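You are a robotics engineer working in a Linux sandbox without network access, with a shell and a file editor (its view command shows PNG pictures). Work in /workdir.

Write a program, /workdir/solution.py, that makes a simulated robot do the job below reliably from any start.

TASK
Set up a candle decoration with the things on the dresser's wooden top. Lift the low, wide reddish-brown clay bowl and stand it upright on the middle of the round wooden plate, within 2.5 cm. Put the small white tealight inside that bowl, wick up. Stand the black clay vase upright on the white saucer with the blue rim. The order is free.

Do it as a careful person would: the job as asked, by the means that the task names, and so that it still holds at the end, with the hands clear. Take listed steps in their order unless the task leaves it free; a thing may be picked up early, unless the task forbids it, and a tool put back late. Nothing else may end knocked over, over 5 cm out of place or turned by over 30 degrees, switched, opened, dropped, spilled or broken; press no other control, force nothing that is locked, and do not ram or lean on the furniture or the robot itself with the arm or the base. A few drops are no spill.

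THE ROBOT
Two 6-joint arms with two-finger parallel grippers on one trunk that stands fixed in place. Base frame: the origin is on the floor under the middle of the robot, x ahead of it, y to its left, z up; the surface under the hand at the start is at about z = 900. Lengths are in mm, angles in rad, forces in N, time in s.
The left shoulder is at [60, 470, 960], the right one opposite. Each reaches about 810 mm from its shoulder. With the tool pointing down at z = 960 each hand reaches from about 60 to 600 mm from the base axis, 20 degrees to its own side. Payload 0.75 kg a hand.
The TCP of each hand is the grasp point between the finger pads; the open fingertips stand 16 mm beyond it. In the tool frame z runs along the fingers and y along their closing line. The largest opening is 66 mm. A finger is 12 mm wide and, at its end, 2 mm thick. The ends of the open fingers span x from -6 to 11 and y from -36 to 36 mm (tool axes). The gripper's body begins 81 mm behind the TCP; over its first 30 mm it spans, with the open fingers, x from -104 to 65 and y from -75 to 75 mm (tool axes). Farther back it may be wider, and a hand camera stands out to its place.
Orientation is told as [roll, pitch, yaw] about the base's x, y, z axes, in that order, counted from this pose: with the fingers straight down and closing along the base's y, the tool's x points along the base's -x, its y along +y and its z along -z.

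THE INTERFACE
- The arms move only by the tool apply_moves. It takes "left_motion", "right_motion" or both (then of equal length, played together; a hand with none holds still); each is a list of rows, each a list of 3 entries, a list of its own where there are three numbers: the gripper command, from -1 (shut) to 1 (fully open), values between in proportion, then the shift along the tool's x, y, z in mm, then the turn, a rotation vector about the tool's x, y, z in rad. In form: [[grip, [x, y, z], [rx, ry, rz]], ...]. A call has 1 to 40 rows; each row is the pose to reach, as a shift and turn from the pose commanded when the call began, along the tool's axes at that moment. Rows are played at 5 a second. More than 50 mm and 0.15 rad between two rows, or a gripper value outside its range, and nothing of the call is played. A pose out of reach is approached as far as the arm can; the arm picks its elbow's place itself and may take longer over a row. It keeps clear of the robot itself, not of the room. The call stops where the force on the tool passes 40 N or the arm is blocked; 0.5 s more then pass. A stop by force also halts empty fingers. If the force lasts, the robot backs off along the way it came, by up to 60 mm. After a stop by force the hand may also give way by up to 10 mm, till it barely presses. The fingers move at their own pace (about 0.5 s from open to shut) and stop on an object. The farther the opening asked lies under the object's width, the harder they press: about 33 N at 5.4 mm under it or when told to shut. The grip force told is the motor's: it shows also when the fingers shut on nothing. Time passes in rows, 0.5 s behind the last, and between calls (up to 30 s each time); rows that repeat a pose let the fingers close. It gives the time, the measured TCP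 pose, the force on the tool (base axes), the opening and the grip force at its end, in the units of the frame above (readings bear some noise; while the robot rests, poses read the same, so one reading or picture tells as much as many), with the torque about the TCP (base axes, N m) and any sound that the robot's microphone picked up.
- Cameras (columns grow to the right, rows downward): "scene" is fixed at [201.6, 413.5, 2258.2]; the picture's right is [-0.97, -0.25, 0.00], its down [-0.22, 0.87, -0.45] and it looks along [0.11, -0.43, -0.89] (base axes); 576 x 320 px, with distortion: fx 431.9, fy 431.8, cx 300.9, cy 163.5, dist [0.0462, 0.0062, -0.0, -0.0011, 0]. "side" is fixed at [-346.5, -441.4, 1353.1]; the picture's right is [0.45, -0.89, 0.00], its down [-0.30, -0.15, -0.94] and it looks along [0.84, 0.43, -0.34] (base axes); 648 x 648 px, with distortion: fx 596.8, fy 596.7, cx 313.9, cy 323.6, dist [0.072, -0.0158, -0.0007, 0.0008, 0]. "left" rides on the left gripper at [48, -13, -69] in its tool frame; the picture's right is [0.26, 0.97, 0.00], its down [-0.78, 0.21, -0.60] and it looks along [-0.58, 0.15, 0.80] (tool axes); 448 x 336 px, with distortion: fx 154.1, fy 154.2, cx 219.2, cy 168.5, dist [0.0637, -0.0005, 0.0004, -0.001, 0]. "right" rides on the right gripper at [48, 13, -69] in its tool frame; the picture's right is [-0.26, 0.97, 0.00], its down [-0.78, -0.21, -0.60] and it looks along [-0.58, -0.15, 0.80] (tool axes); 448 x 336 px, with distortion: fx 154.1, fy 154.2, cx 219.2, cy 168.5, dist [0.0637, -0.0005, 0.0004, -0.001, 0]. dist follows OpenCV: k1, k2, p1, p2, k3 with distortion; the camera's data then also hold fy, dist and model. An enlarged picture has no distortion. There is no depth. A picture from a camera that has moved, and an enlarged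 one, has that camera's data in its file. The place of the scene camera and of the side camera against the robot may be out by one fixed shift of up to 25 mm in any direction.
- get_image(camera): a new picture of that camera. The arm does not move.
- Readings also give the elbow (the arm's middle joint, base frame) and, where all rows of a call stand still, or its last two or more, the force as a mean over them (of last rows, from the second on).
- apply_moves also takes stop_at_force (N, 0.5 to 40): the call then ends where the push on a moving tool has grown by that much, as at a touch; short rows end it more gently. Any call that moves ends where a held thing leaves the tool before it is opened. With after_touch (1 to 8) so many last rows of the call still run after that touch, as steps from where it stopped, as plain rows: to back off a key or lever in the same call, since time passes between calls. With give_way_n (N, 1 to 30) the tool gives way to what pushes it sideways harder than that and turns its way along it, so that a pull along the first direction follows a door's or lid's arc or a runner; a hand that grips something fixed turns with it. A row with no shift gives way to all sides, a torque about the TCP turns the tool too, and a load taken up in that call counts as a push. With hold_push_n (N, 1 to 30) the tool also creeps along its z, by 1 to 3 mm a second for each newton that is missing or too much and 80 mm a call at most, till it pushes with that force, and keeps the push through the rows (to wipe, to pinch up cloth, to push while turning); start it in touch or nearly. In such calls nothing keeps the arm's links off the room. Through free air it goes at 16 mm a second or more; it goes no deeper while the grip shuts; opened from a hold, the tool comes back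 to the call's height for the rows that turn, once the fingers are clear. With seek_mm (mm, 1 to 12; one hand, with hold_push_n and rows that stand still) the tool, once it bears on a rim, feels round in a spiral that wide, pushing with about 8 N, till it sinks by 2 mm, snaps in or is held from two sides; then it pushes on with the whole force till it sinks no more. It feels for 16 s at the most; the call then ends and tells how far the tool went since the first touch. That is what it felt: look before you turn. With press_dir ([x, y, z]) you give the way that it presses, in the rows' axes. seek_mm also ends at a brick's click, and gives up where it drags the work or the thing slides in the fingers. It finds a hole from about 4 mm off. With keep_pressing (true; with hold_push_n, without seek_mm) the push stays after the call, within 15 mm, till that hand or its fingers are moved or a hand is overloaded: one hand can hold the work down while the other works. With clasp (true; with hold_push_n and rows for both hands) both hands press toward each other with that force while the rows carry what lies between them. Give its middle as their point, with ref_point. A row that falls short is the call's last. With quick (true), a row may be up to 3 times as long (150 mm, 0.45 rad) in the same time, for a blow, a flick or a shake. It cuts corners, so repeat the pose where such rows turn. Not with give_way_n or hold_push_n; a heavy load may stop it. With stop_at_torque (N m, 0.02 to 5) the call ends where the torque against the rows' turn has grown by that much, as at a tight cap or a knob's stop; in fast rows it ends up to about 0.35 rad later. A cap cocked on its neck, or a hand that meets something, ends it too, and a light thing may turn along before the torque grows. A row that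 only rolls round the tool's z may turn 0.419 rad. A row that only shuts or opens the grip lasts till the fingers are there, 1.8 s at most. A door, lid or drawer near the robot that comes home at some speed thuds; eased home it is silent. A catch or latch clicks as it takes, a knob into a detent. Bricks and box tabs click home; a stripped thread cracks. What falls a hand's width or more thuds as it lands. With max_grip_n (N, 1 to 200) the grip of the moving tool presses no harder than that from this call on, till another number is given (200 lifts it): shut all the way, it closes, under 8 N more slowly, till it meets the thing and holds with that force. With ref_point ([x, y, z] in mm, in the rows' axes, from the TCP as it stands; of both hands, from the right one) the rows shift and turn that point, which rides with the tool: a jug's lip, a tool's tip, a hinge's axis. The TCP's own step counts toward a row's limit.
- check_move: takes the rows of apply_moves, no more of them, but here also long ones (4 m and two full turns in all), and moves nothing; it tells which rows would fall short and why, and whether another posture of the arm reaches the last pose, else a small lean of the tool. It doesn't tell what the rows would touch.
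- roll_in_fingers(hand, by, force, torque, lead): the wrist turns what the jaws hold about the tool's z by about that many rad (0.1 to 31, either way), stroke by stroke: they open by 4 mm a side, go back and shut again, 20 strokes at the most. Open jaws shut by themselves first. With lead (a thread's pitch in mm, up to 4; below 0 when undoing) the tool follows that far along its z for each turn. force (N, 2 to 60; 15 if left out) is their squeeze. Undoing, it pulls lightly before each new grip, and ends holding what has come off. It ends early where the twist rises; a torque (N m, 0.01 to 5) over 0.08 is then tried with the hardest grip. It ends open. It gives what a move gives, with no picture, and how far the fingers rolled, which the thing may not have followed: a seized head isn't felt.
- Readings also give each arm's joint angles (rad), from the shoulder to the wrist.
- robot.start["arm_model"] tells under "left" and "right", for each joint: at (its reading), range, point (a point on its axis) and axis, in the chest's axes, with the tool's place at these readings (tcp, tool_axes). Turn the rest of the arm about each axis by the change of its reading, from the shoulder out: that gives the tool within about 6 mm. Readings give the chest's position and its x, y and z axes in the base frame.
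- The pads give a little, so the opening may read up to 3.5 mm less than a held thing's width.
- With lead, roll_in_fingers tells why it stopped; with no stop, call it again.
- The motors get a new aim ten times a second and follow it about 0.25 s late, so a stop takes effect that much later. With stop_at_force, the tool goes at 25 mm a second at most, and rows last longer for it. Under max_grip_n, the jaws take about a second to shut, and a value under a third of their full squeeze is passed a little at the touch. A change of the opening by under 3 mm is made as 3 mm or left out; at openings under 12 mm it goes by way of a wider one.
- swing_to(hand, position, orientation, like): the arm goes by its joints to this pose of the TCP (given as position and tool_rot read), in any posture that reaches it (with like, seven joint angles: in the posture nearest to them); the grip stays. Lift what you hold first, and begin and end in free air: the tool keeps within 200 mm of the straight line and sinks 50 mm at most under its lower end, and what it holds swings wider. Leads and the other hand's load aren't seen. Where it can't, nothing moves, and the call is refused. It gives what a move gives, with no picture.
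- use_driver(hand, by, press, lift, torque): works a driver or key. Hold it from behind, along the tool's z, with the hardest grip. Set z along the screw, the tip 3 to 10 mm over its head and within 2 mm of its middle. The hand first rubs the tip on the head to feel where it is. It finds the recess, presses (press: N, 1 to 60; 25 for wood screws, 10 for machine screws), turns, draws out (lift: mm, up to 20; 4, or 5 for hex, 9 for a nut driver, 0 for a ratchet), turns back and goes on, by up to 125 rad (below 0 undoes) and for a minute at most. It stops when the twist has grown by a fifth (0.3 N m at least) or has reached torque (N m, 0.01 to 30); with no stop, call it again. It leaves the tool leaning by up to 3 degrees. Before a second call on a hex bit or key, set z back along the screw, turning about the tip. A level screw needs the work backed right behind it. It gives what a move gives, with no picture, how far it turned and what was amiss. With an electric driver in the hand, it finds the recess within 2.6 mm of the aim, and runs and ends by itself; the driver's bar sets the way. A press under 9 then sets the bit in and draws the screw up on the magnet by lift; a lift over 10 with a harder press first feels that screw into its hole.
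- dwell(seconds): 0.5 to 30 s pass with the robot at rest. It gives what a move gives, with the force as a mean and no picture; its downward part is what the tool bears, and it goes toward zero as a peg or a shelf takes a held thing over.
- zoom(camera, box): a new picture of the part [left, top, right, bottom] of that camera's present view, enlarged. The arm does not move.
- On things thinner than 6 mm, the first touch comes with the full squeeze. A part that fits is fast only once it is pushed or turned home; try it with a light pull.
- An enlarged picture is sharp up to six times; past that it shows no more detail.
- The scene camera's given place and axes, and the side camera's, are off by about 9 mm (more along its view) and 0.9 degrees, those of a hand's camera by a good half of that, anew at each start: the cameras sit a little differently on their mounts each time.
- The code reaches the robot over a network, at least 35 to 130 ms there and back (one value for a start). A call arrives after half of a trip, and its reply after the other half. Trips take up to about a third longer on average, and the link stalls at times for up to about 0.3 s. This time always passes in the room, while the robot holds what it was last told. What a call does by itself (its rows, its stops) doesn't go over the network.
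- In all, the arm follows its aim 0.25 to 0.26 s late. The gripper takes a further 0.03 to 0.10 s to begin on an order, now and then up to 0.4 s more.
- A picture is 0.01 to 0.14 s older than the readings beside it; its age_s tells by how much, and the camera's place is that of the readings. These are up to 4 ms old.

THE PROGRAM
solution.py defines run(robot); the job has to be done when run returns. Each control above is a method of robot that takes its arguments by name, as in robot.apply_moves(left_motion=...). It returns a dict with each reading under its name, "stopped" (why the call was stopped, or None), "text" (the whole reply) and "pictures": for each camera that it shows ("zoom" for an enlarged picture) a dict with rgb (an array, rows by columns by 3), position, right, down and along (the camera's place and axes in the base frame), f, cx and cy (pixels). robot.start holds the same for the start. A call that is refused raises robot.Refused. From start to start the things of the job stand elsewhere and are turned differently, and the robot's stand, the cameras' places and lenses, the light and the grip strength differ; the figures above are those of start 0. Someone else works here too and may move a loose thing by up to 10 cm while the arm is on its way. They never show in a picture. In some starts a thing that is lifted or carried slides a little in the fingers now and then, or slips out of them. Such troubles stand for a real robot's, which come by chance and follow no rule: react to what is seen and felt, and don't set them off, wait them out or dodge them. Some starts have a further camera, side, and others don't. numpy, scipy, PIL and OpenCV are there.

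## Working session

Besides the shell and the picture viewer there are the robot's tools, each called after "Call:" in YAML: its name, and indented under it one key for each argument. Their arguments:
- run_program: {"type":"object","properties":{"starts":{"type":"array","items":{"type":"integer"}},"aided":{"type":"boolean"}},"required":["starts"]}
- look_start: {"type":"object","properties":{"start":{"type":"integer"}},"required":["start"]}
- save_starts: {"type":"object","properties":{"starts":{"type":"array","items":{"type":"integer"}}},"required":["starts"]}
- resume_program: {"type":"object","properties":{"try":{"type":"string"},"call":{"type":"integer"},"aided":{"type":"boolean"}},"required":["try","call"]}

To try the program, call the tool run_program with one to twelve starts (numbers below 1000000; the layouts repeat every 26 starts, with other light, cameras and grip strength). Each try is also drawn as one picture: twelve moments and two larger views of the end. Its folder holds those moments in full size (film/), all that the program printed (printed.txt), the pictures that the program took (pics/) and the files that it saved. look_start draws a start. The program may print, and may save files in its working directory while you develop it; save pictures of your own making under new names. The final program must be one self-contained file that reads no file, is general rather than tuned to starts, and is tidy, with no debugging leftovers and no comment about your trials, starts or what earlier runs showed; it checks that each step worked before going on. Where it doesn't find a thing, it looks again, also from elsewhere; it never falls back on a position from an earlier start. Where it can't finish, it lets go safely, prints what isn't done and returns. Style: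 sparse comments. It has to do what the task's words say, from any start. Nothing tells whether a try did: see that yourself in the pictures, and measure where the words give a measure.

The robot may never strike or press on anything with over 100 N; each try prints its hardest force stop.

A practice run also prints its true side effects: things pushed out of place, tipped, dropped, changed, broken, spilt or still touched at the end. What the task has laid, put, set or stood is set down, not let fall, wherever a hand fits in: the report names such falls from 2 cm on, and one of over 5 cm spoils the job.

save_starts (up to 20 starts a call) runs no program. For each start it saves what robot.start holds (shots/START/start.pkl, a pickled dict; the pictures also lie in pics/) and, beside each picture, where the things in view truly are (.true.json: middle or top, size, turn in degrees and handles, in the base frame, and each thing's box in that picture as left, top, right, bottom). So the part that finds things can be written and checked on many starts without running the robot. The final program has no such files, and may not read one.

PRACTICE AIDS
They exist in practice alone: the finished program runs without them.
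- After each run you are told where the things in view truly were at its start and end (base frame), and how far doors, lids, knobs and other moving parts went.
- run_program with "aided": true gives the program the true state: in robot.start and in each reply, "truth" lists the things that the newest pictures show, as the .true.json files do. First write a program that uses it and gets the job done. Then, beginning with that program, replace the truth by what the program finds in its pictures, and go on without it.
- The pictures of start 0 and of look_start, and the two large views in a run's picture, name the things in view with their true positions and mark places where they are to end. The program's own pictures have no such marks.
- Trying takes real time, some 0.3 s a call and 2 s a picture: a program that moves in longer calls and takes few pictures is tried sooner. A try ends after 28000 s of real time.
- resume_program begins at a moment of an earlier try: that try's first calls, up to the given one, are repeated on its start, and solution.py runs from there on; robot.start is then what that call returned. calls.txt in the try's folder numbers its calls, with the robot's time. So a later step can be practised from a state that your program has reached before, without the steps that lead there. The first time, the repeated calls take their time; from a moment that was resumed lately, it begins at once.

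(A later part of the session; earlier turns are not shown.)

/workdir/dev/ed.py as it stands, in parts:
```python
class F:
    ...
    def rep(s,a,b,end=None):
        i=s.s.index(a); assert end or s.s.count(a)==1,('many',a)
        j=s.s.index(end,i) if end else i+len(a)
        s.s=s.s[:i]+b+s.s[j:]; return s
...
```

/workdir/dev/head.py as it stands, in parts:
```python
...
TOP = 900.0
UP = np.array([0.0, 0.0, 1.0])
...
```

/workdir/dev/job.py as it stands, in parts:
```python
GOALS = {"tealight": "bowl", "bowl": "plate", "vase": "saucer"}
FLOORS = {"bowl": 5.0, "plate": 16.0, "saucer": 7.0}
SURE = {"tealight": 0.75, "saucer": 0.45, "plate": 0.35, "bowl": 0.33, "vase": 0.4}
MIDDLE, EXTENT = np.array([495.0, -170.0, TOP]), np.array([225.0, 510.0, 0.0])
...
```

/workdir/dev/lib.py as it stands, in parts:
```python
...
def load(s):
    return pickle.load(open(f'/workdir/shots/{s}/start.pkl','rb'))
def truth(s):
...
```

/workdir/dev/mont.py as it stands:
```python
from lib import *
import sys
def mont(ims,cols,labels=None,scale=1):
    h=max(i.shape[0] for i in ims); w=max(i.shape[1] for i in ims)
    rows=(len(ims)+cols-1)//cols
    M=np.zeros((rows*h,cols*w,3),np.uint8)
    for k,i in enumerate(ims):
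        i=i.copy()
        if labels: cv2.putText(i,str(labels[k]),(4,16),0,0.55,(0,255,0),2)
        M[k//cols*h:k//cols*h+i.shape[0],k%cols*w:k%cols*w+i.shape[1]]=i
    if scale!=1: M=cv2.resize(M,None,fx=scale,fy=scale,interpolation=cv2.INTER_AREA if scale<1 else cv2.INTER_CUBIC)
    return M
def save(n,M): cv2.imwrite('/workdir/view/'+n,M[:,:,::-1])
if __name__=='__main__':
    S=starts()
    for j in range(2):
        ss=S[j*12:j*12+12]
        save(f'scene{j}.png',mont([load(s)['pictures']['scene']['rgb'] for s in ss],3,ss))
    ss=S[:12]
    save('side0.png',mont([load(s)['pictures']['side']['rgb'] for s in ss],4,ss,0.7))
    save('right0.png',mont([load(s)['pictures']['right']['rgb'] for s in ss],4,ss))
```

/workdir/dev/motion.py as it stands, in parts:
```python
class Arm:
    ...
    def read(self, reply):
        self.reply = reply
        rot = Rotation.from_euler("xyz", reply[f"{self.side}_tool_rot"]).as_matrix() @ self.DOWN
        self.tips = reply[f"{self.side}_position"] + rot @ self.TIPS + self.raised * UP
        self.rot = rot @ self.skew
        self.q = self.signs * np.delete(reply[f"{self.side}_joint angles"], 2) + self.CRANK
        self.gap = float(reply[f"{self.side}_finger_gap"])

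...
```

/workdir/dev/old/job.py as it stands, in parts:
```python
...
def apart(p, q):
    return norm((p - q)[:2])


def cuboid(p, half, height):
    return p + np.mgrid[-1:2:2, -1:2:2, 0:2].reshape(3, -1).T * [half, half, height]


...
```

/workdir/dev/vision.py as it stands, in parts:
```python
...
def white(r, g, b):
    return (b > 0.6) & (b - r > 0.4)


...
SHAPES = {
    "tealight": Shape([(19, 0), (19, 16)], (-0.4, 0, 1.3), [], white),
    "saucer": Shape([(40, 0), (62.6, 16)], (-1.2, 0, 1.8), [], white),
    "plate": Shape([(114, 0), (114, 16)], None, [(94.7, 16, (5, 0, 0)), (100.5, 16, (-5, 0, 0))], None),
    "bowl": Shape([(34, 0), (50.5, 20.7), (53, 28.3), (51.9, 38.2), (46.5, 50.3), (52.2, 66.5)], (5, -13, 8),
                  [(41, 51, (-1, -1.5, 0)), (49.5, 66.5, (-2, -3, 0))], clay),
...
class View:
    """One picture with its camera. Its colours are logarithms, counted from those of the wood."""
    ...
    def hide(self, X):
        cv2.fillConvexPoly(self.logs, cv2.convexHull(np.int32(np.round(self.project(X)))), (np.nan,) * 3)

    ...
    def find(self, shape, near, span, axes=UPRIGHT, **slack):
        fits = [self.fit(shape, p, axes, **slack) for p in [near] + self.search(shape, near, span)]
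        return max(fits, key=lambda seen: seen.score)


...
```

```bash
cd /workdir; cat dev/tail.py dev/only_vase.py dev/build.sh dev/ed.py dev/lib.py dev/t_col.py dev/tr.sh; cat dev/mock.py; cat dev/t_tail.py; ls shots | head -50; ls runs; ls dev
```

```text
import pickle, traceback
np.set_printoptions(precision=1, suppress=True, linewidth=200)
LOG, TRUTH, NOW = [], {}, [0.0]
LONG = {'clay bowl': 'bowl', 'black clay vase': 'vase', 'wooden plate': 'plate', 'tealight': 'tealight', 'saucer': 'saucer'}
OUT = open('trace.txt', 'w')
def trace(*a):
    print('%6.1f' % NOW[0], *a, file=OUT, flush=True)
def upd(r):
    NOW[0] = r.get('time', NOW[0])
    for t in r.get('truth', []):
        if t['name'] in LONG and 'centre' in t:
            n = LONG[t['name']]; s = (t['centre'], t['tilt'], t['foot_top_z'])
            if n not in TRUTH or norm(np.subtract(TRUTH[n][0], s[0])) > 1.5 or abs(TRUTH[n][1] - s[1]) > 1: trace('      true', n, *s)
            TRUTH[n] = s
class Proxy:
    def __init__(self, robot):
        self.r, self.start, self.Refused = robot, robot.start, robot.Refused; upd(robot.start)
    def __getattr__(self, k):
        def f(**kw):
            r = getattr(self.r, k)(**kw); upd(r)
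            if r.get('stopped') or 'short' in r['text']: trace('TEXT', r['text'].splitlines()[-1][:160])
            if r.get('pictures'):
                LOG.append(dict(tag='%.0f %s' % (NOW[0], kw['camera']), cam=kw['camera'], pic=list(r['pictures'].values())[0], truth=dict(TRUTH), seen=[], reply={a: b for a, b in r.items() if a not in ('pictures', 'truth', 'text')}))
                trace('pic', len(LOG) - 1, k, kw)
            self.last = r
            return r
        return f
def patch(cls, name, after):
    old = getattr(cls, name)
    def new(self, *a, **k):
        r = old(self, *a, **k); after(self, r, *a, **k); return r
    setattr(cls, name, new)
def _seen(view, r, shape, *a, **k):
    n = ([m for m in SHAPES if SHAPES[m] is shape] + ['tealight'])[0]; t = TRUTH.get(n)
    LOG[-1]['seen'].append((n, r.place.copy(), r.axes.copy(), r.score, (view.project(r.debug[0]), *r.debug[1:]), view.eye.copy(), view.axes.copy())); LOG[-1]['cam_pose'] = view.eye.copy(), view.axes.copy()
    trace('   seen', n, r.place, 'lean', np.degrees(rotvec(r.axes))[:2], 'shown %.2f fit %.2f score %.2f' % (r.shown, r.fitting, r.score), 'err', r.place - np.r_[t[0][:2], t[2][0]] if t else '')
_fit, _find = View.fit, View.find
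def _find2(self, *a, **k):
    View.fit = _fit
    try: return _find(self, *a, **k)
    finally: View.fit = _fit2
View.find = _find2
patch(View, 'find', _seen); patch(View, 'fit', _seen); _fit2 = View.fit
patch(Arm, 'move', lambda a, r, *x, **k: trace('go', a.side[0], a.aim, 'tilt %.0f roll %.0f w %.0f' % (np.degrees(a.least_tilt(a.aim, a.tilt, a.roll)), np.degrees(a.roll), norm(a.wrist(a.tips, a.rot))), 'miss', a.aim - a.tips, 'F %.0f' % norm(a.reply[a.side + '_contact_force']), 'gap', a.gap, 'learnt', np.round(1e3 * a.learnt[[0, 2]]).astype(int).tolist(), 'way', r.astype(int).tolist(), 'missed', np.round(1e3 * (a.joints(a.aim, a.attitude(a.aim, a.tilt, a.roll)) - a.q)).astype(int).tolist(), 'q', np.round(a.q, 2).tolist(), a.load and a.load.name))
patch(Arm, 'touch_down', lambda a, r, low: trace('touch', a.side[0], a.tips, 'lowest %.1f' % low, 'F', np.round(a.reply[a.side + '_contact_force'])))
patch(Arm, 'fingers', lambda a, r, g, **k: trace('fingers', a.side[0], round(g, 1), '->', a.gap, a.robot.last[a.side + '_finger_force'], 'miss', a.aim - a.tips))
patch(Arm, 'calibrate', lambda a, r, v: trace('mount', a.side, a.mount[0], round(a.mount_score, 2)))
def before(cls, name):
    old = getattr(cls, name)
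    def new(self, *a, **k):
        trace('##', name, *[getattr(x, 'side', x) for x in a if not isinstance(x, (Sighting, View))]); return old(self, *a, **k)
    setattr(cls, name, new)
for _n in ('survey', 'take', 'put_down', 'put_in_bowl', 'stand', 'set_down', 'recover'): before(Job, _n)
patch(Arm, 'level', lambda a, r, s, h: trace('      level', a.side[0], r, 'skew', np.degrees(rotvec(a.skew)), 'raised %.1f' % a.raised))
_look = Arm.look
def _look2(self, *a):
    v = _look(self, *a); LOG[-1].update(hidden=np.packbits(np.isnan(v.logs[..., 0])), tips=self.tips.copy(), rot=self.rot.copy(), gap=self.gap, pose0=(v.eye.copy(), v.axes.copy()), load=self.load and self.load.name); return v
Arm.look = _look2
class Abort(BaseException): pass
MAX_SETBACKS, MAX_TIME, COUNT = 3, 420, [0]
_recover = Job.recover
def _recover2(self):
    COUNT[0] += 1
    if COUNT[0] >= MAX_SETBACKS or NOW[0] > MAX_TIME: raise Abort
    _recover(self)
Job.recover = _recover2
_init = Setback.__init__
Setback.__init__ = lambda self, *a: (trace('SETBACK', *a), _init(self, *a))[1]
_run = run
def run(robot):
    try: (EXPERIMENT if 'EXPERIMENT' in globals() else _run)(Proxy(robot))
    except Abort: print('aborted')
    except Exception: trace(traceback.format_exc()); print(traceback.format_exc()[-600:])
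    finally: pickle.dump(LOG, open('log.pkl', 'wb')); print('end', NOW[0])

def EXPERIMENT(robot):
    job = Job(robot); job.done |= {'tealight', 'bowl'}; job.work()
#!/bin/bash
cd /workdir/dev
cat head.py vision.py motion.py job.py > /workdir/solution.py
for f in "$@"; do cat $f >> /workdir/solution.py; done
python -m py_compile /workdir/solution.py && wc -l /workdir/solution.py
class F:
    def __init__(s,name): s.name='/workdir/dev/'+name; s.s=open(s.name).read()
    def rep(s,a,b,end=None):
        i=s.s.index(a); assert end or s.s.count(a)==1,('many',a)
        j=s.s.index(end,i) if end else i+len(a)
        s.s=s.s[:i]+b+s.s[j:]; return s
    def __enter__(s): return s
    def __exit__(s,t,*a):
        if t is None: open(s.name,'w').write(s.s)
import pickle, json, glob, os, numpy as np, cv2
def starts():
    return sorted(int(os.path.basename(d)) for d in glob.glob('/workdir/shots/*') if os.path.exists(d+'/start.pkl'))
def load(s):
    return pickle.load(open(f'/workdir/shots/{s}/start.pkl','rb'))
def truth(s):
    out={}; allt=[]
    for f in glob.glob(f'/workdir/shots/{s}/pics/*.true.json'):
        for t in json.load(open(f))['things']:
            if 'centre' not in t: continue
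            k=(t['name'],tuple(t['centre']))
            if k not in [ (a['name'],tuple(a['centre'])) for a in allt]: allt.append(t)
            out.setdefault(t['name'],t)
    out['_all']=allt
    return out
from scipy.spatial.transform import Rotation as Rot
R0=np.diag([-1.,1,-1])
def toolR(rpy): return Rot.from_euler('xyz',rpy).as_matrix()@R0
def camR(p): return np.array([p['right'],p['down'],p['along']],float).T
def proj(p,X,R=None,t=None):
    R=camR(p) if R is None else R; t=np.array(p['position']) if t is None else t
    c=(np.asarray(X,float)-t)@R
    x,y=c[...,0]/c[...,2],c[...,1]/c[...,2]
    if 'dist' in p:
        k1,k2,p1,p2,k3=p['dist']; r2=x*x+y*y; g=1+k1*r2+k2*r2**2+k3*r2**3
        x,y=x*g+2*p1*x*y+p2*(r2+2*x*x),y*g+p1*(r2+2*y*y)+2*p2*x*y
    return np.stack([p['f']*x+p['cx'],p.get('fy',p['f'])*y+p['cy']],-1)
def loadpic(f):
    p=json.load(open(f[:-4]+'.json')); p['rgb']=cv2.imread(f)[:,:,::-1].copy(); return p
# body colours of true things in all logged pictures
import pickle,glob,sys
from lib import load,truth
exec(''.join(open('/workdir/dev/%s.py'%n).read() for n in ('head','vision')))
np.set_printoptions(precision=2,suppress=True,linewidth=200)
N={'tealight':'tealight','saucer':'saucer','plate':'wooden plate','bowl':'clay bowl','vase':'black clay vase'}
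C={n:[] for n in N}
def body(v,shape,seen):
    middle=shape.height/2*UP; X=shape.silhouette((v.eye-seen.place)@seen.axes,60)[0]-middle
    c=v.sample(seen.place+(middle+np.multiply.outer([0.3,0.55,0.8],X))@seen.axes.T).reshape(-1,3); return c[np.isfinite(c[:,0])]
for k in range(40):
    if k==18: continue
    s=load(k); T=truth(k)
    for cam in('scene','left','right'):
        v=View(s['pictures'][cam])
        for n in('saucer','tealight','vase'):
            p=np.r_[T[N[n]]['centre'][:2],900.]
            uv=v.project(p)
            if (uv<0).any() or (uv>v.size).any(): continue
            seen=v.find(SHAPES[n],p,(40,40,24))
            if seen.fitting>0.75 and seen.shown>0.6: C[n].append((cam,np.median(body(v,SHAPES[n],seen),0)))
for f in sorted(glob.glob('/workdir/runs/01*/log.pkl')):
    for L in pickle.load(open(f,'rb')):
        v=View(L['pic'])
        for n,place,axes,score,dbg,eye,ax in L['seen']:
            t=L['truth'].get(n)
            if n in('saucer','tealight','vase') and t and score>0.45:
                v.eye,v.axes=eye,ax; c=np.median(body(v,SHAPES[n],Sighting(place,axes)),0)
                if apart(place,np.array(t[0]))<45: C[n].append(('run'+L['cam'][0],c))
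                else: print('FALSE',f[-20:],n,c,score)
for n in('saucer','tealight','vase'):
    for cam in sorted({c for c,_ in C[n]}):
        A=np.array([x for c,x in C[n] if c==cam]); A=np.c_[A,A[:,1]-A[:,0],A[:,2]-A[:,1],A[:,2]-A[:,0]]
        print(n,cam,len(A),'min',A.min(0),'max',A.max(0))
#!/bin/bash
# tr.sh RUN t0 t1 [regex]
awk -v a=$2 -v b=$3 '$1+0>=a && $1+0<=b' /workdir/runs/$1/trace.txt | grep -E "${4:-.}" | sed -E 's/ learnt.*//; s/ +/ /g; s/\[ /[/g; s/get_image //; s/.camera.: //; s/ shown / sh /; s/ score / sc /' | cut -c1-170
import sys
from lib import load, truth
exec(''.join(open('/workdir/dev/%s.py'%n).read() for n in ('head','vision','motion','job')))
np.set_printoptions(precision=0,suppress=True,linewidth=220)
N={'tealight':'tealight','saucer':'saucer','plate':'wooden plate','bowl':'clay bowl','vase':'black clay vase'}
WID={'tealight':36,'bowl':4,'vase':50}
Arm.lead=lambda s,p,w:np.zeros(6)
Arm.calibrate=lambda s,v:setattr(s,'mount_score',1.)
class Mock:
    class Refused(Exception): pass
    def __init__(s,k,mover=None):
        s.start=load(k); T=truth(k); s.P={n:np.r_[T[v]['centre'][:2],TOP].astype(float) for n,v in N.items()}; s.P0={n:p.copy() for n,p in s.P.items()}
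        s.clutter=[(t['name'][:6],np.array(t['centre'],float)) for t in T['_all'] if t['name'] not in N.values() and 900<t['centre'][2]<1050 and 'coin' not in t['name'] and 'knob' not in t['name']]
        s.cab=[t['centre'][0]-97 for t in T['_all'] if t['name']=='radio'] or [t['centre'][0]+18 for t in T['_all'] if 'drawer' in t['name']] or [465]; s.cab=min(515,max(465,s.cab[0]))
        s.pose={h:(np.array(s.start[h+'_position'],float),Rotation.from_euler('xyz',s.start[h+'_tool_rot']).as_matrix()@Arm.DOWN) for h in ('left','right')}
        s.gap={'left':66.,'right':66.}; s.held={}; s.t=0; s.worst={}; s.steps=[]; s.mover=mover; s.meas=dict(s.pose); s.pts={}; s.pics=0
    def low(s,k,v,note=''):
        if v<s.worst.get(k,(1e9,))[0]: s.worst[k]=(v,(s.steps[-1] if s.steps else '')+note)
    def floor(s,n,p): return TOP+sum(FLOORS[b] for b in FLOORS if b!=n and apart(p,s.P[b])<SHAPES[b].radius-10)
    def reply(s):
        r=dict(stopped=None,text='',time=s.t)
        for h,(p,R) in s.meas.items(): r.update({h+'_position':p.tolist(),h+'_tool_rot':Rotation.from_matrix(R@Arm.DOWN).as_euler('xyz').tolist(),h+'_finger_gap':s.gap[h]})
        for h,(p,R) in s.meas.items():
            a=Arm.__new__(Arm); a.shoulder=np.array([60,470 if h=='left' else -470,960.]); a.upper,a.fore,a.hand,a.skew,a.raised=305.9,300,np.array([3.5,0,215.7]),UPRIGHT,0
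            k=-1 if h=='left' else 1; r[h+'_joint angles']=np.insert((a.joints(p+R@Arm.TIPS,R)-Arm.CRANK)*[k,1,1,k,1,k],2,0).tolist()
        return r
    def step(s,h,p,R,g):
        arm=s.job.arms[h=='right']; tips=p+R@Arm.TIPS; want=33*(g+1)
        if s.mover and apart(tips,s.P[s.mover[0]])<s.mover[2] and tips[2]<s.P[s.mover[0]][2]+HOLDS.get(s.mover[0],HOLDS['bowl']).height+120: s.P[s.mover[0]]=s.P[s.mover[0]]+np.r_[s.mover[1],0]; s.mover=None
        if h in s.held and want>WID[s.held[h][0]]+2:
            n=s.held.pop(h)[0]; f=s.floor(n,s.P[n]); s.low('-drop',f-s.P[n][2]); s.P[n][2]=f; s.A.pop(n)
        if h not in s.held:
            for n,ho in HOLDS.items():
                if want<WID[n]<=s.gap[h] and norm(s.P[n]+ho.ahead*arm.heading(s.P[n])+ho.height*UP-tips)<7:
                    Rn=arm.frame(tips,ho.tilt,arm.roll) if n=='bowl' else R
                    s.held[h]=(n,(s.P[n]-tips)@Rn,Rn.T,'tealight' in s.job.done and n=='bowl')
        s.gap[h]=max(want,WID[s.held[h][0]]) if h in s.held else want
        if h in s.held:
            n,f,A,inb=s.held[h]; q=tips+R@f; s.A[n]=R@A; lean=norm(s.A[n][:2,2]); s.low('-lean'+n[0],-np.degrees(np.arcsin(lean)))
            up=max(0,s.floor(n,q)+SHAPES[n].profile[0,0]*lean-q[2]); s.low('-press',-up); p=p+up*UP; tips=tips+up*UP; s.P[n]=q+up*UP
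            if inb: s.P['tealight']=s.P[n]+5*UP
        s.meas[h]=(p,R)
        fingers=np.r_[finger(1,s.gap[h]),finger(-1,s.gap[h])]
        blocks=[np.mgrid[-33:28:30,-80:81:20,-127:-96:30],np.mgrid[-108:63:13,-25:26:25,-127:-96:30],np.mgrid[42:63:20,-25:26:25,-96:-75:20],np.mgrid[-38:33:35,-30:31:30,-200:-135:20],np.mgrid[-110:-60:25,-21:22:21,-145:-100:20]]
        X=tips+np.concatenate([fingers.reshape(-1,3)]+[b.reshape(3,-1).T for b in blocks])@R.T
        sk,ra=arm.skew,arm.raised; arm.skew,arm.raised=UPRIGHT,0; q=arm.joints(tips,R); s.low('-wrist',-norm(arm.wrist(tips,R))); arm.skew,arm.raised=sk,ra
        s.low('pitch',np.degrees(q[4])); s.low('-q6',-abs(np.degrees(q[5]))); s.low('-elbow',-np.degrees(q[2]))
        fore=turn(q[0]*UP)@[np.sin(q[1]+q[2]),0,np.cos(q[1]+q[2])]; F=tips-R@arm.hand-np.outer(range(0,300,25),fore)
        X=np.r_[X,F-35*UP,F+35*UP]; s.pts[h]=X
        for n,c in s.P.items():
            if n in s.busy: continue
            x,y,z=(X-c).T; sh=SHAPES[n]; dd=np.maximum(np.hypot(x,y)-np.interp(z,*sh.profile.T[::-1]),z-sh.height); s.low(n[0],dd.min(),' tips %s pt %s at %s'%(tips,X[dd.argmin()],c))
            if h in s.held and n in('vase','bowl') and s.held[h][0]!='tealight': s.low('load',apart(c,s.P[s.held[h][0]])-sh.radius-SHAPES[s.held[h][0]].radius)
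        for n,c in s.clutter:
            half={'radio':(65,130,96)}.get(n,(50,50,c[2]-TOP)); s.low('clut',(abs(X-c)-half).max(1).min())
        c=np.maximum(s.cab+40*((X[:,1]>-300)&(X[:,1]<170))-X[:,0],1295-X[:,2]); s.low('cab',c.min(),' %s tips %s pt %s cabx %d'%(h[0],tips,X[c.argmin()],s.cab))
        if len(s.pts)==2: s.low('arms',np.linalg.norm(s.pts['left'][::3,None]-s.pts['right'][::3],axis=2).min())
    def apply_moves(s,**kw):
        (k,rows),=kw.items(); h=k[:-7]; p0,R0=s.pose[h]; assert len(rows)<=40
        for g,d,w in rows:
            p,R=p0+R0@d,R0@turn(w); assert norm(p-s.pose[h][0])<50 and norm(rotvec(R.T@s.pose[h][1]))<.15
            s.pose[h]=p,R; s.step(h,p,R,g); s.t+=.2
        s.t+=.65; return s.reply()
    def swing_to(s,hand,position,orientation,like): s.pose[hand]=s.meas[hand]=(np.array(position),Rotation.from_euler('xyz',orientation).as_matrix()@Arm.DOWN); s.t+=.8; return s.reply()
    def get_image(s,camera): s.pics+=1; return dict(pictures={camera:s.start['pictures'][camera]})
    def zoom(s,camera,box):
        s.pics+=1; p=dict(s.start['pictures'][camera]); k=p['rgb'].shape[1]/(box[2]-box[0]); p.update(f=p['f']*k,fy=p['f']*k,cx=(p['cx']-box[0])*k,cy=(p['cy']-box[1])*k); return dict(pictures=dict(zoom=p))
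def find(v,shape,near,span=(40,40,40),axes=None,**k):
    n=([m for m in SHAPES if SHAPES[m] is shape]+['tealight'])[0]; p=M.P[n].copy(); A=M.A.get(n,UPRIGHT)
    if np.ndim(span)==2: span=(40,40,40)
    if (abs(p-near)[:2]>np.array(span[:2])+5).any(): return Sighting(near,UPRIGHT,1,0)
    X=shape.edges((v.eye-p)@A)[0]@A.T+p; sh=np.isfinite(v.sample(X[None])[0,:,0]).mean()
    if v.eye[2]<2000: M.low('shown'+n[0],100*sh)
    return Sighting(p+(v.eye[2]>2000)*(np.array([14,-22,0])+M.job.scene_shift),A,sh,1.)
View.find=View.fit=find
def wrap(name):
    old=getattr(Job,name)
    def new(j,arm,*a):
        n=a[0] if a and isinstance(a[0],str) else 'tealight' if name=='put_in_bowl' else arm.load.name
        M.steps.append('%s-%s%s'%(name[:5],arm.side[0],n[0])); M.busy={n}|({GOALS[n]} if name in('stand','put_in_bowl') or M.steps[-2:-1] and M.steps[-2][:5] in('stand','put_i') else set())|({'tealight'} if n=='bowl' else set()); return old(j,arm,*a)
    setattr(Job,name,new)
for n in('take','stand','put_in_bowl','put_down'): wrap(n)
def trial(k,mover=None):
    global M
    M=Mock(k,mover); M.A={}; M.busy=set(); M.job=Job(M); M.job.work()
    err=[round(apart(M.P[a],M.P[b])) for a,b in GOALS.items()]
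    lim={'t':20,'s':20,'p':20,'b':20,'v':25,'load':20,'clut':25,'cab':20,'arms':90,'pitch':15,'-wrist':-580,'-drop':-19,'-press':-7,'-leanb':-10,'-leant':-12,'-leanv':-3,'-q6':-150,'-elbow':-150}
    print(k,len(M.job.done),err,'%ds %dp'%(M.t,M.pics),' '.join(x for x in M.steps if x[:4]!='take'),'|',' '.join('%s=%d(%s)'%(a,*b) for a,b in M.worst.items() if b[0]<lim.get(a,60)))
if __name__=='__main__':
    for k in [int(a) for a in sys.argv[1:]] or [k for k in range(26) if k!=18]: trial(k)
# smoke test of the built solution (with tail) against a dumb robot
import os,sys; sys.path.insert(0,'/workdir/dev')
from lib import *
os.makedirs('/tmp/smoke',exist_ok=True); os.chdir('/tmp/smoke')
G={}; exec(open('/workdir/solution.py').read(),G)
class R:
    Refused=KeyError
    start=load(int(sys.argv[1]) if len(sys.argv)>1 else 6)
    def __init__(s): s.p={h:(np.array(s.start[h+'_position']),toolR(s.start[h+'_tool_rot'])) for h in('left','right')}; s.g={'left':66,'right':66}; s.t=0
    def rep(s):
        r=dict(stopped=None,text='',time=s.t)
        for h,(p,Q) in s.p.items(): r.update({h+'_position':p.tolist(),h+'_tool_rot':Rot.from_matrix(Q@R0).as_euler('xyz'),h+'_finger_gap':s.g[h],h+'_contact_force':[0,0,0],h+'_finger_force':0})
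        for h,(p,R) in s.p.items():
            A=G['Arm']; a=A.__new__(A); a.shoulder=np.array([60,470 if h=='left' else -470,960.]); a.upper,a.fore,a.hand,a.skew,a.raised=305.9,300,np.array([3.5,0,215.7]),np.eye(3),0
            k=-1 if h=='left' else 1; r[h+'_joint angles']=np.insert((a.joints(p+R@A.TIPS,R)-A.CRANK)*[k,1,1,k,1,k],2,0).tolist()
        return r
    def apply_moves(s,**k):
        (n,rows),=k.items(); h=n[:-7]; p,Q=s.p[h]; g,d,w=rows[-1]; s.p[h]=p+Q@d,Q@Rot.from_rotvec(w).as_matrix(); s.g[h]=33*(g+1); s.t+=1; return s.rep()
    def swing_to(s,hand,position,orientation,like): s.p[hand]=np.array(position),toolR(orientation); return s.rep()
    def get_image(s,camera): return dict(pictures={camera:s.start['pictures'][camera]},text='')
    def zoom(s,camera,box): return dict(pictures={'zoom':s.start['pictures'][camera]},text='')
G['run'](R())
0
1
10
11
12
13
14
15
16
17
19
2
20
21
22
23
24
25
26
27
28
29
3
30
31
32
33
34
35
36
37
38
39
4
5
6
7
8
9
003_start1
004_start9
005_start4
006_start17
006_start24
007_start4
007_start6
008_start4
008_start6
009_start2
009_start6
010_start2
010_start6
011_start2
012_start2
012_start6
013_start2
013_start6
V.py
aided1.py
build.sh
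char1.py
crop.py
ed.py
exp1.py
fing.py
head.py
hv.py
jl.py
job.py
lib.py
m2.py
mock.py
mont.py
motion.py
old
only_vase.py
ov.py
prof.py
prof2.py
t1.py
t_col.py
t_fing.py
t_fk.py
t_hand.py
t_scene.py
t_tail.py
tail.py
tr.sh
vision.py
vl.py
```

```bash
cd /workdir/dev; python - <<'E'
from ed import F
with F('vision.py') as f:
    f.rep("    return (b > 0.6) & (b - r > 0.4)","    return (b > 0.6) & (b - r > 0.4) & (b - r < 1.35) & (b - g < 0.7)")
with F('job.py') as f:
    f.rep('"saucer": 7.0}','"saucer": 4.0}')
E
cat > t_fp.py <<'E'
# true and false-positive scores of whole-table searches
import pickle,glob,sys,time
from lib import load,truth
exec(''.join(open('/workdir/dev/%s.py'%n).read() for n in ('head','vision','motion','job')))
np.set_printoptions(precision=2,suppress=True,linewidth=200)
N={'tealight':'tealight','saucer':'saucer','plate':'wooden plate','bowl':'clay bowl','vase':'black clay vase'}
def test(tag,mk,T,span,slack,R):
    for n,p in T.items():
        v=mk(); s=v.find(SHAPES[n],MIDDLE,EXTENT+span*UP,**slack)
        ok=apart(s.place,p)<60
        if ok:
            R.setdefault((tag[0],n,'T'),[]).append((round(s.score,2),tag[1]))
            v.hide(cuboid(s.place,SHAPES[n].radius+5,SHAPES[n].height)); s=v.find(SHAPES[n],MIDDLE,EXTENT+span*UP,**slack)
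        else: R.setdefault((tag[0],n,'miss'),[]).append((0,tag[1]))
        if abs(s.place[2]-TOP)<50: R.setdefault((tag[0],n,'F'),[]).append((round(s.score,2),tag[1],s.place.round().astype(int).tolist()))
R={}
if sys.argv[1]=='scene':
  for k in range(26):
    if k==18: continue
    s=load(k); T=truth(k); T={n:np.r_[T[v]['centre'][:2],TOP] for n,v in N.items()}
    test(('scene',k),lambda:View(s['pictures']['scene']),T,0,dict(rise=6,lean=0.005),R)
else:
  for f in sorted(glob.glob('/workdir/runs/01*/log.pkl')):
    for i,L in enumerate(pickle.load(open(f,'rb'))):
        if not L['seen'] or len(L['truth'])<5: continue
        T={n:np.r_[t[0][:2],t[2][0]] for n,t in L['truth'].items()}
        sc=L['cam']=='scene'
        if not sc and (L['tips'][2]<1060 or L['load']): continue
        def mk():
            v=View(L['pic'])
            if not sc:
                v.eye,v.axes=L['pose0']; v.logs[np.unpackbits(L['hidden'])[:v.logs[...,0].size].reshape(v.logs.shape[:2])>0]=np.nan
            return v
        test(('zoom' if sc else 'hand',f[14:-8]+':%d'%i),mk,T,0 if sc else 24,dict(rise=6,lean=0.005) if sc else dict(lean=0.05),R)
for k in sorted(R):
    if k[2]=='miss': print(k,len(R[k]))
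    else: print(k,len(R[k]),sorted(R[k],reverse=k[2]=='F')[:3])
E
(time python t_fp.py scene > /tmp/fp1.txt) 2>&1 | grep real & (time python t_fp.py runs > /tmp/fp2.txt) 2>&1 | grep real; wait; cat /tmp/fp1.txt /tmp/fp2.txt | sed 's/np.float64//g'
```

```text
real	0m58.372s
real	5m20.938s
('scene', 'bowl', 'F') 25 [((0.24), 10, [690, 239, 899]), ((0.23), 5, [722, 40, 886]), ((0.21), 9, [723, 174, 895])]
('scene', 'bowl', 'T') 24 [((0.31), 21), ((0.38), 22), ((0.41), 14)]
('scene', 'bowl', 'miss') 1
('scene', 'plate', 'F') 25 [((0.26), 22, [722, 305, 895]), ((0.26), 20, [333, -102, 905]), ((0.24), 7, [375, -12, 904])]
('scene', 'plate', 'T') 25 [((0.28), 10), ((0.35), 5), ((0.38), 11)]
('scene', 'saucer', 'F') 25 [((0.26), 20, [723, -447, 901]), ((0.26), 12, [663, -409, 901]), ((0.26), 11, [649, -486, 901])]
('scene', 'saucer', 'T') 24 [((0.19), 5), ((0.21), 13), ((0.4), 25)]
('scene', 'saucer', 'miss') 1
('scene', 'tealight', 'F') 25 [((0.62), 25, [377, -183, 903]), ((0.6), 17, [307, -306, 901]), ((0.58), 8, [454, 276, 901])]
('scene', 'tealight', 'T') 25 [((0.34), 15), ((0.61), 10), ((0.72), 8)]
('scene', 'vase', 'F') 25 [((0.51), 13, [301, -245, 900]), ((0.43), 23, [389, -289, 900]), ((0.42), 19, [383, -346, 901])]
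('scene', 'vase', 'T') 25 [((0.33), 22), ((0.38), 21), ((0.44), 25)]
('hand', 'bowl', 'F') 38 [((0.53), '012_start6:12', [566, -212, 922]), ((0.31), '013_start2:7', [523, -674, 925]), ((0.28), '013_start6:22', [429, 7, 884])]
('hand', 'bowl', 'T') 17 [((0.01), '013_start2:19'), ((0.13), '012_start2:12'), ((0.4), '012_start2:11')]
('hand', 'bowl', 'miss') 22
('hand', 'plate', 'F') 39 [((0.46), '013_start2:26', [499, -91, 936]), ((0.44), '013_start2:14', [516, -78, 927]), ((0.39), '013_start2:6', [398, -99, 876])]
('hand', 'plate', 'T') 30 [((0.23), '013_start6:23'), ((0.26), '013_start6:15'), ((0.35), '013_start6:22')]
('hand', 'plate', 'miss') 9
('hand', 'saucer', 'F') 39 [((0.25), '013_start2:13', [626, 337, 888]), ((0.23), '013_start2:16', [270, 73, 880]), ((0.2), '013_start2:25', [627, 338, 889])]
('hand', 'saucer', 'T') 21 [((0.08), '013_start2:16'), ((0.17), '013_start2:15'), ((0.27), '013_start2:7')]
('hand', 'saucer', 'miss') 18
('hand', 'tealight', 'F') 33 [((0.83), '013_start6:13', [455, -372, 893]), ((0.76), '013_start6:21', [458, -377, 892]), ((0.73), '013_start2:12', [441, -32, 903])]
('hand', 'tealight', 'T') 10 [((0.0), '012_start6:15'), ((0.36), '013_start2:15'), ((0.41), '013_start2:19')]
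('hand', 'tealight', 'miss') 29
('hand', 'vase', 'F') 39 [((0.26), '012_start6:12', [659, -599, 877]), ((0.25), '013_start6:14', [434, 110, 933]), ((0.23), '013_start2:19', [551, 334, 886])]
('hand', 'vase', 'T') 32 [((0.31), '013_start6:3'), ((0.47), '012_start6:11'), ((0.47), '012_start6:12')]
('hand', 'vase', 'miss') 7
('zoom', 'bowl', 'F') 25 [((0.09), '010_start6:13', [552, 289, 900]), ((0.08), '013_start6:9', [552, 288, 900]), ((0.07), '013_start6:17', [552, 288, 900])]
('zoom', 'bowl', 'T') 21 [((0.16), '013_start2:10'), ((0.18), '013_start2:22'), ((0.34), '010_start6:13')]
('zoom', 'bowl', 'miss') 4
('zoom', 'plate', 'F') 25 [((0.22), '010_start2:12', [401, -35, 900]), ((0.21), '013_start6:2', [347, -301, 901]), ((0.21), '012_start6:2', [347, -301, 901])]
('zoom', 'plate', 'T') 25 [((0.22), '013_start2:23'), ((0.23), '013_start2:11'), ((0.51), '013_start6:10')]
('zoom', 'saucer', 'F') 25 [((0.26), '013_start6:2', [654, -574, 900]), ((0.26), '012_start6:2', [654, -574, 900]), ((0.25), '013_start6:9', [654, -573, 900])]
('zoom', 'saucer', 'T') 21 [((0.17), '013_start2:9'), ((0.21), '013_start2:21'), ((0.23), '013_start2:10')]
('zoom', 'saucer', 'miss') 4
('zoom', 'tealight', 'F') 25 [((0.55), '013_start6:17', [347, -285, 899]), ((0.54), '013_start6:9', [347, -285, 899]), ((0.45), '013_start2:9', [285, 3, 898])]
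('zoom', 'tealight', 'T') 17 [((0.73), '013_start6:10'), ((0.73), '013_start6:18'), ((0.77), '013_start6:11')]
('zoom', 'tealight', 'miss') 8
('zoom', 'vase', 'F') 25 [((0.08), '013_start2:22', [352, -85, 900]), ((0.08), '013_start2:20', [721, -49, 901]), ((0.07), '013_start2:21', [553, 190, 902])]
('zoom', 'vase', 'T') 21 [((0.38), '013_start6:20'), ((0.41), '013_start6:12'), ((0.46), '013_start6:11')]
('zoom', 'vase', 'miss') 4
```

```bash
cd /workdir/dev; grep -n "b - g < 0.7" vision.py; grep -n '"saucer": 4.0' job.py; python ov.py 012_start6 2 1.0 12 13 2>&1 | tail -3; cat ov.py
```

```text
51:    return (b > 0.6) & (b - r > 0.4) & (b - r < 1.35) & (b - g < 0.7)
4:FLOORS = {"bowl": 5.0, "plate": 16.0, "saucer": 4.0}
from mont import *
import sys
log=pickle.load(open('/workdir/runs/%s/log.pkl'%sys.argv[1],'rb')); cols=int(sys.argv[2]); sc=float(sys.argv[3]); ims=[]; labs=[]
idx=[int(a) for a in sys.argv[4:]] or range(len(log))
for i in idx:
    l=log[i]; rgb=l['pic']['rgb']; s=sc*448/rgb.shape[1]
    im=cv2.resize(rgb,None,fx=s,fy=s,interpolation=cv2.INTER_CUBIC)
    if 'hidden' in l:
        m=np.unpackbits(l['hidden'])[:rgb.shape[0]*rgb.shape[1]].reshape(rgb.shape[:2]); m=cv2.resize(m,None,fx=s,fy=s,interpolation=cv2.INTER_NEAREST)
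        cv2.drawContours(im,cv2.findContours(m,cv2.RETR_LIST,cv2.CHAIN_APPROX_NONE)[0],-1,(0,200,255),1)
    for x in l['seen']:
        for u,a,b in zip(*x[4]):
            if abs(u).max()<3000: cv2.circle(im,tuple(np.int32((u+.5)*s)),1,(0,255,0) if a>.5 else (255,255,0) if b else (0,0,255),-1)
    ims.append(im); labs.append('%d %s '%(i,l['tag'])+' '.join('%s%.2f'%(x[0][0],x[3]) for x in l['seen']))
save('a.png',mont(ims,cols,labs))
```

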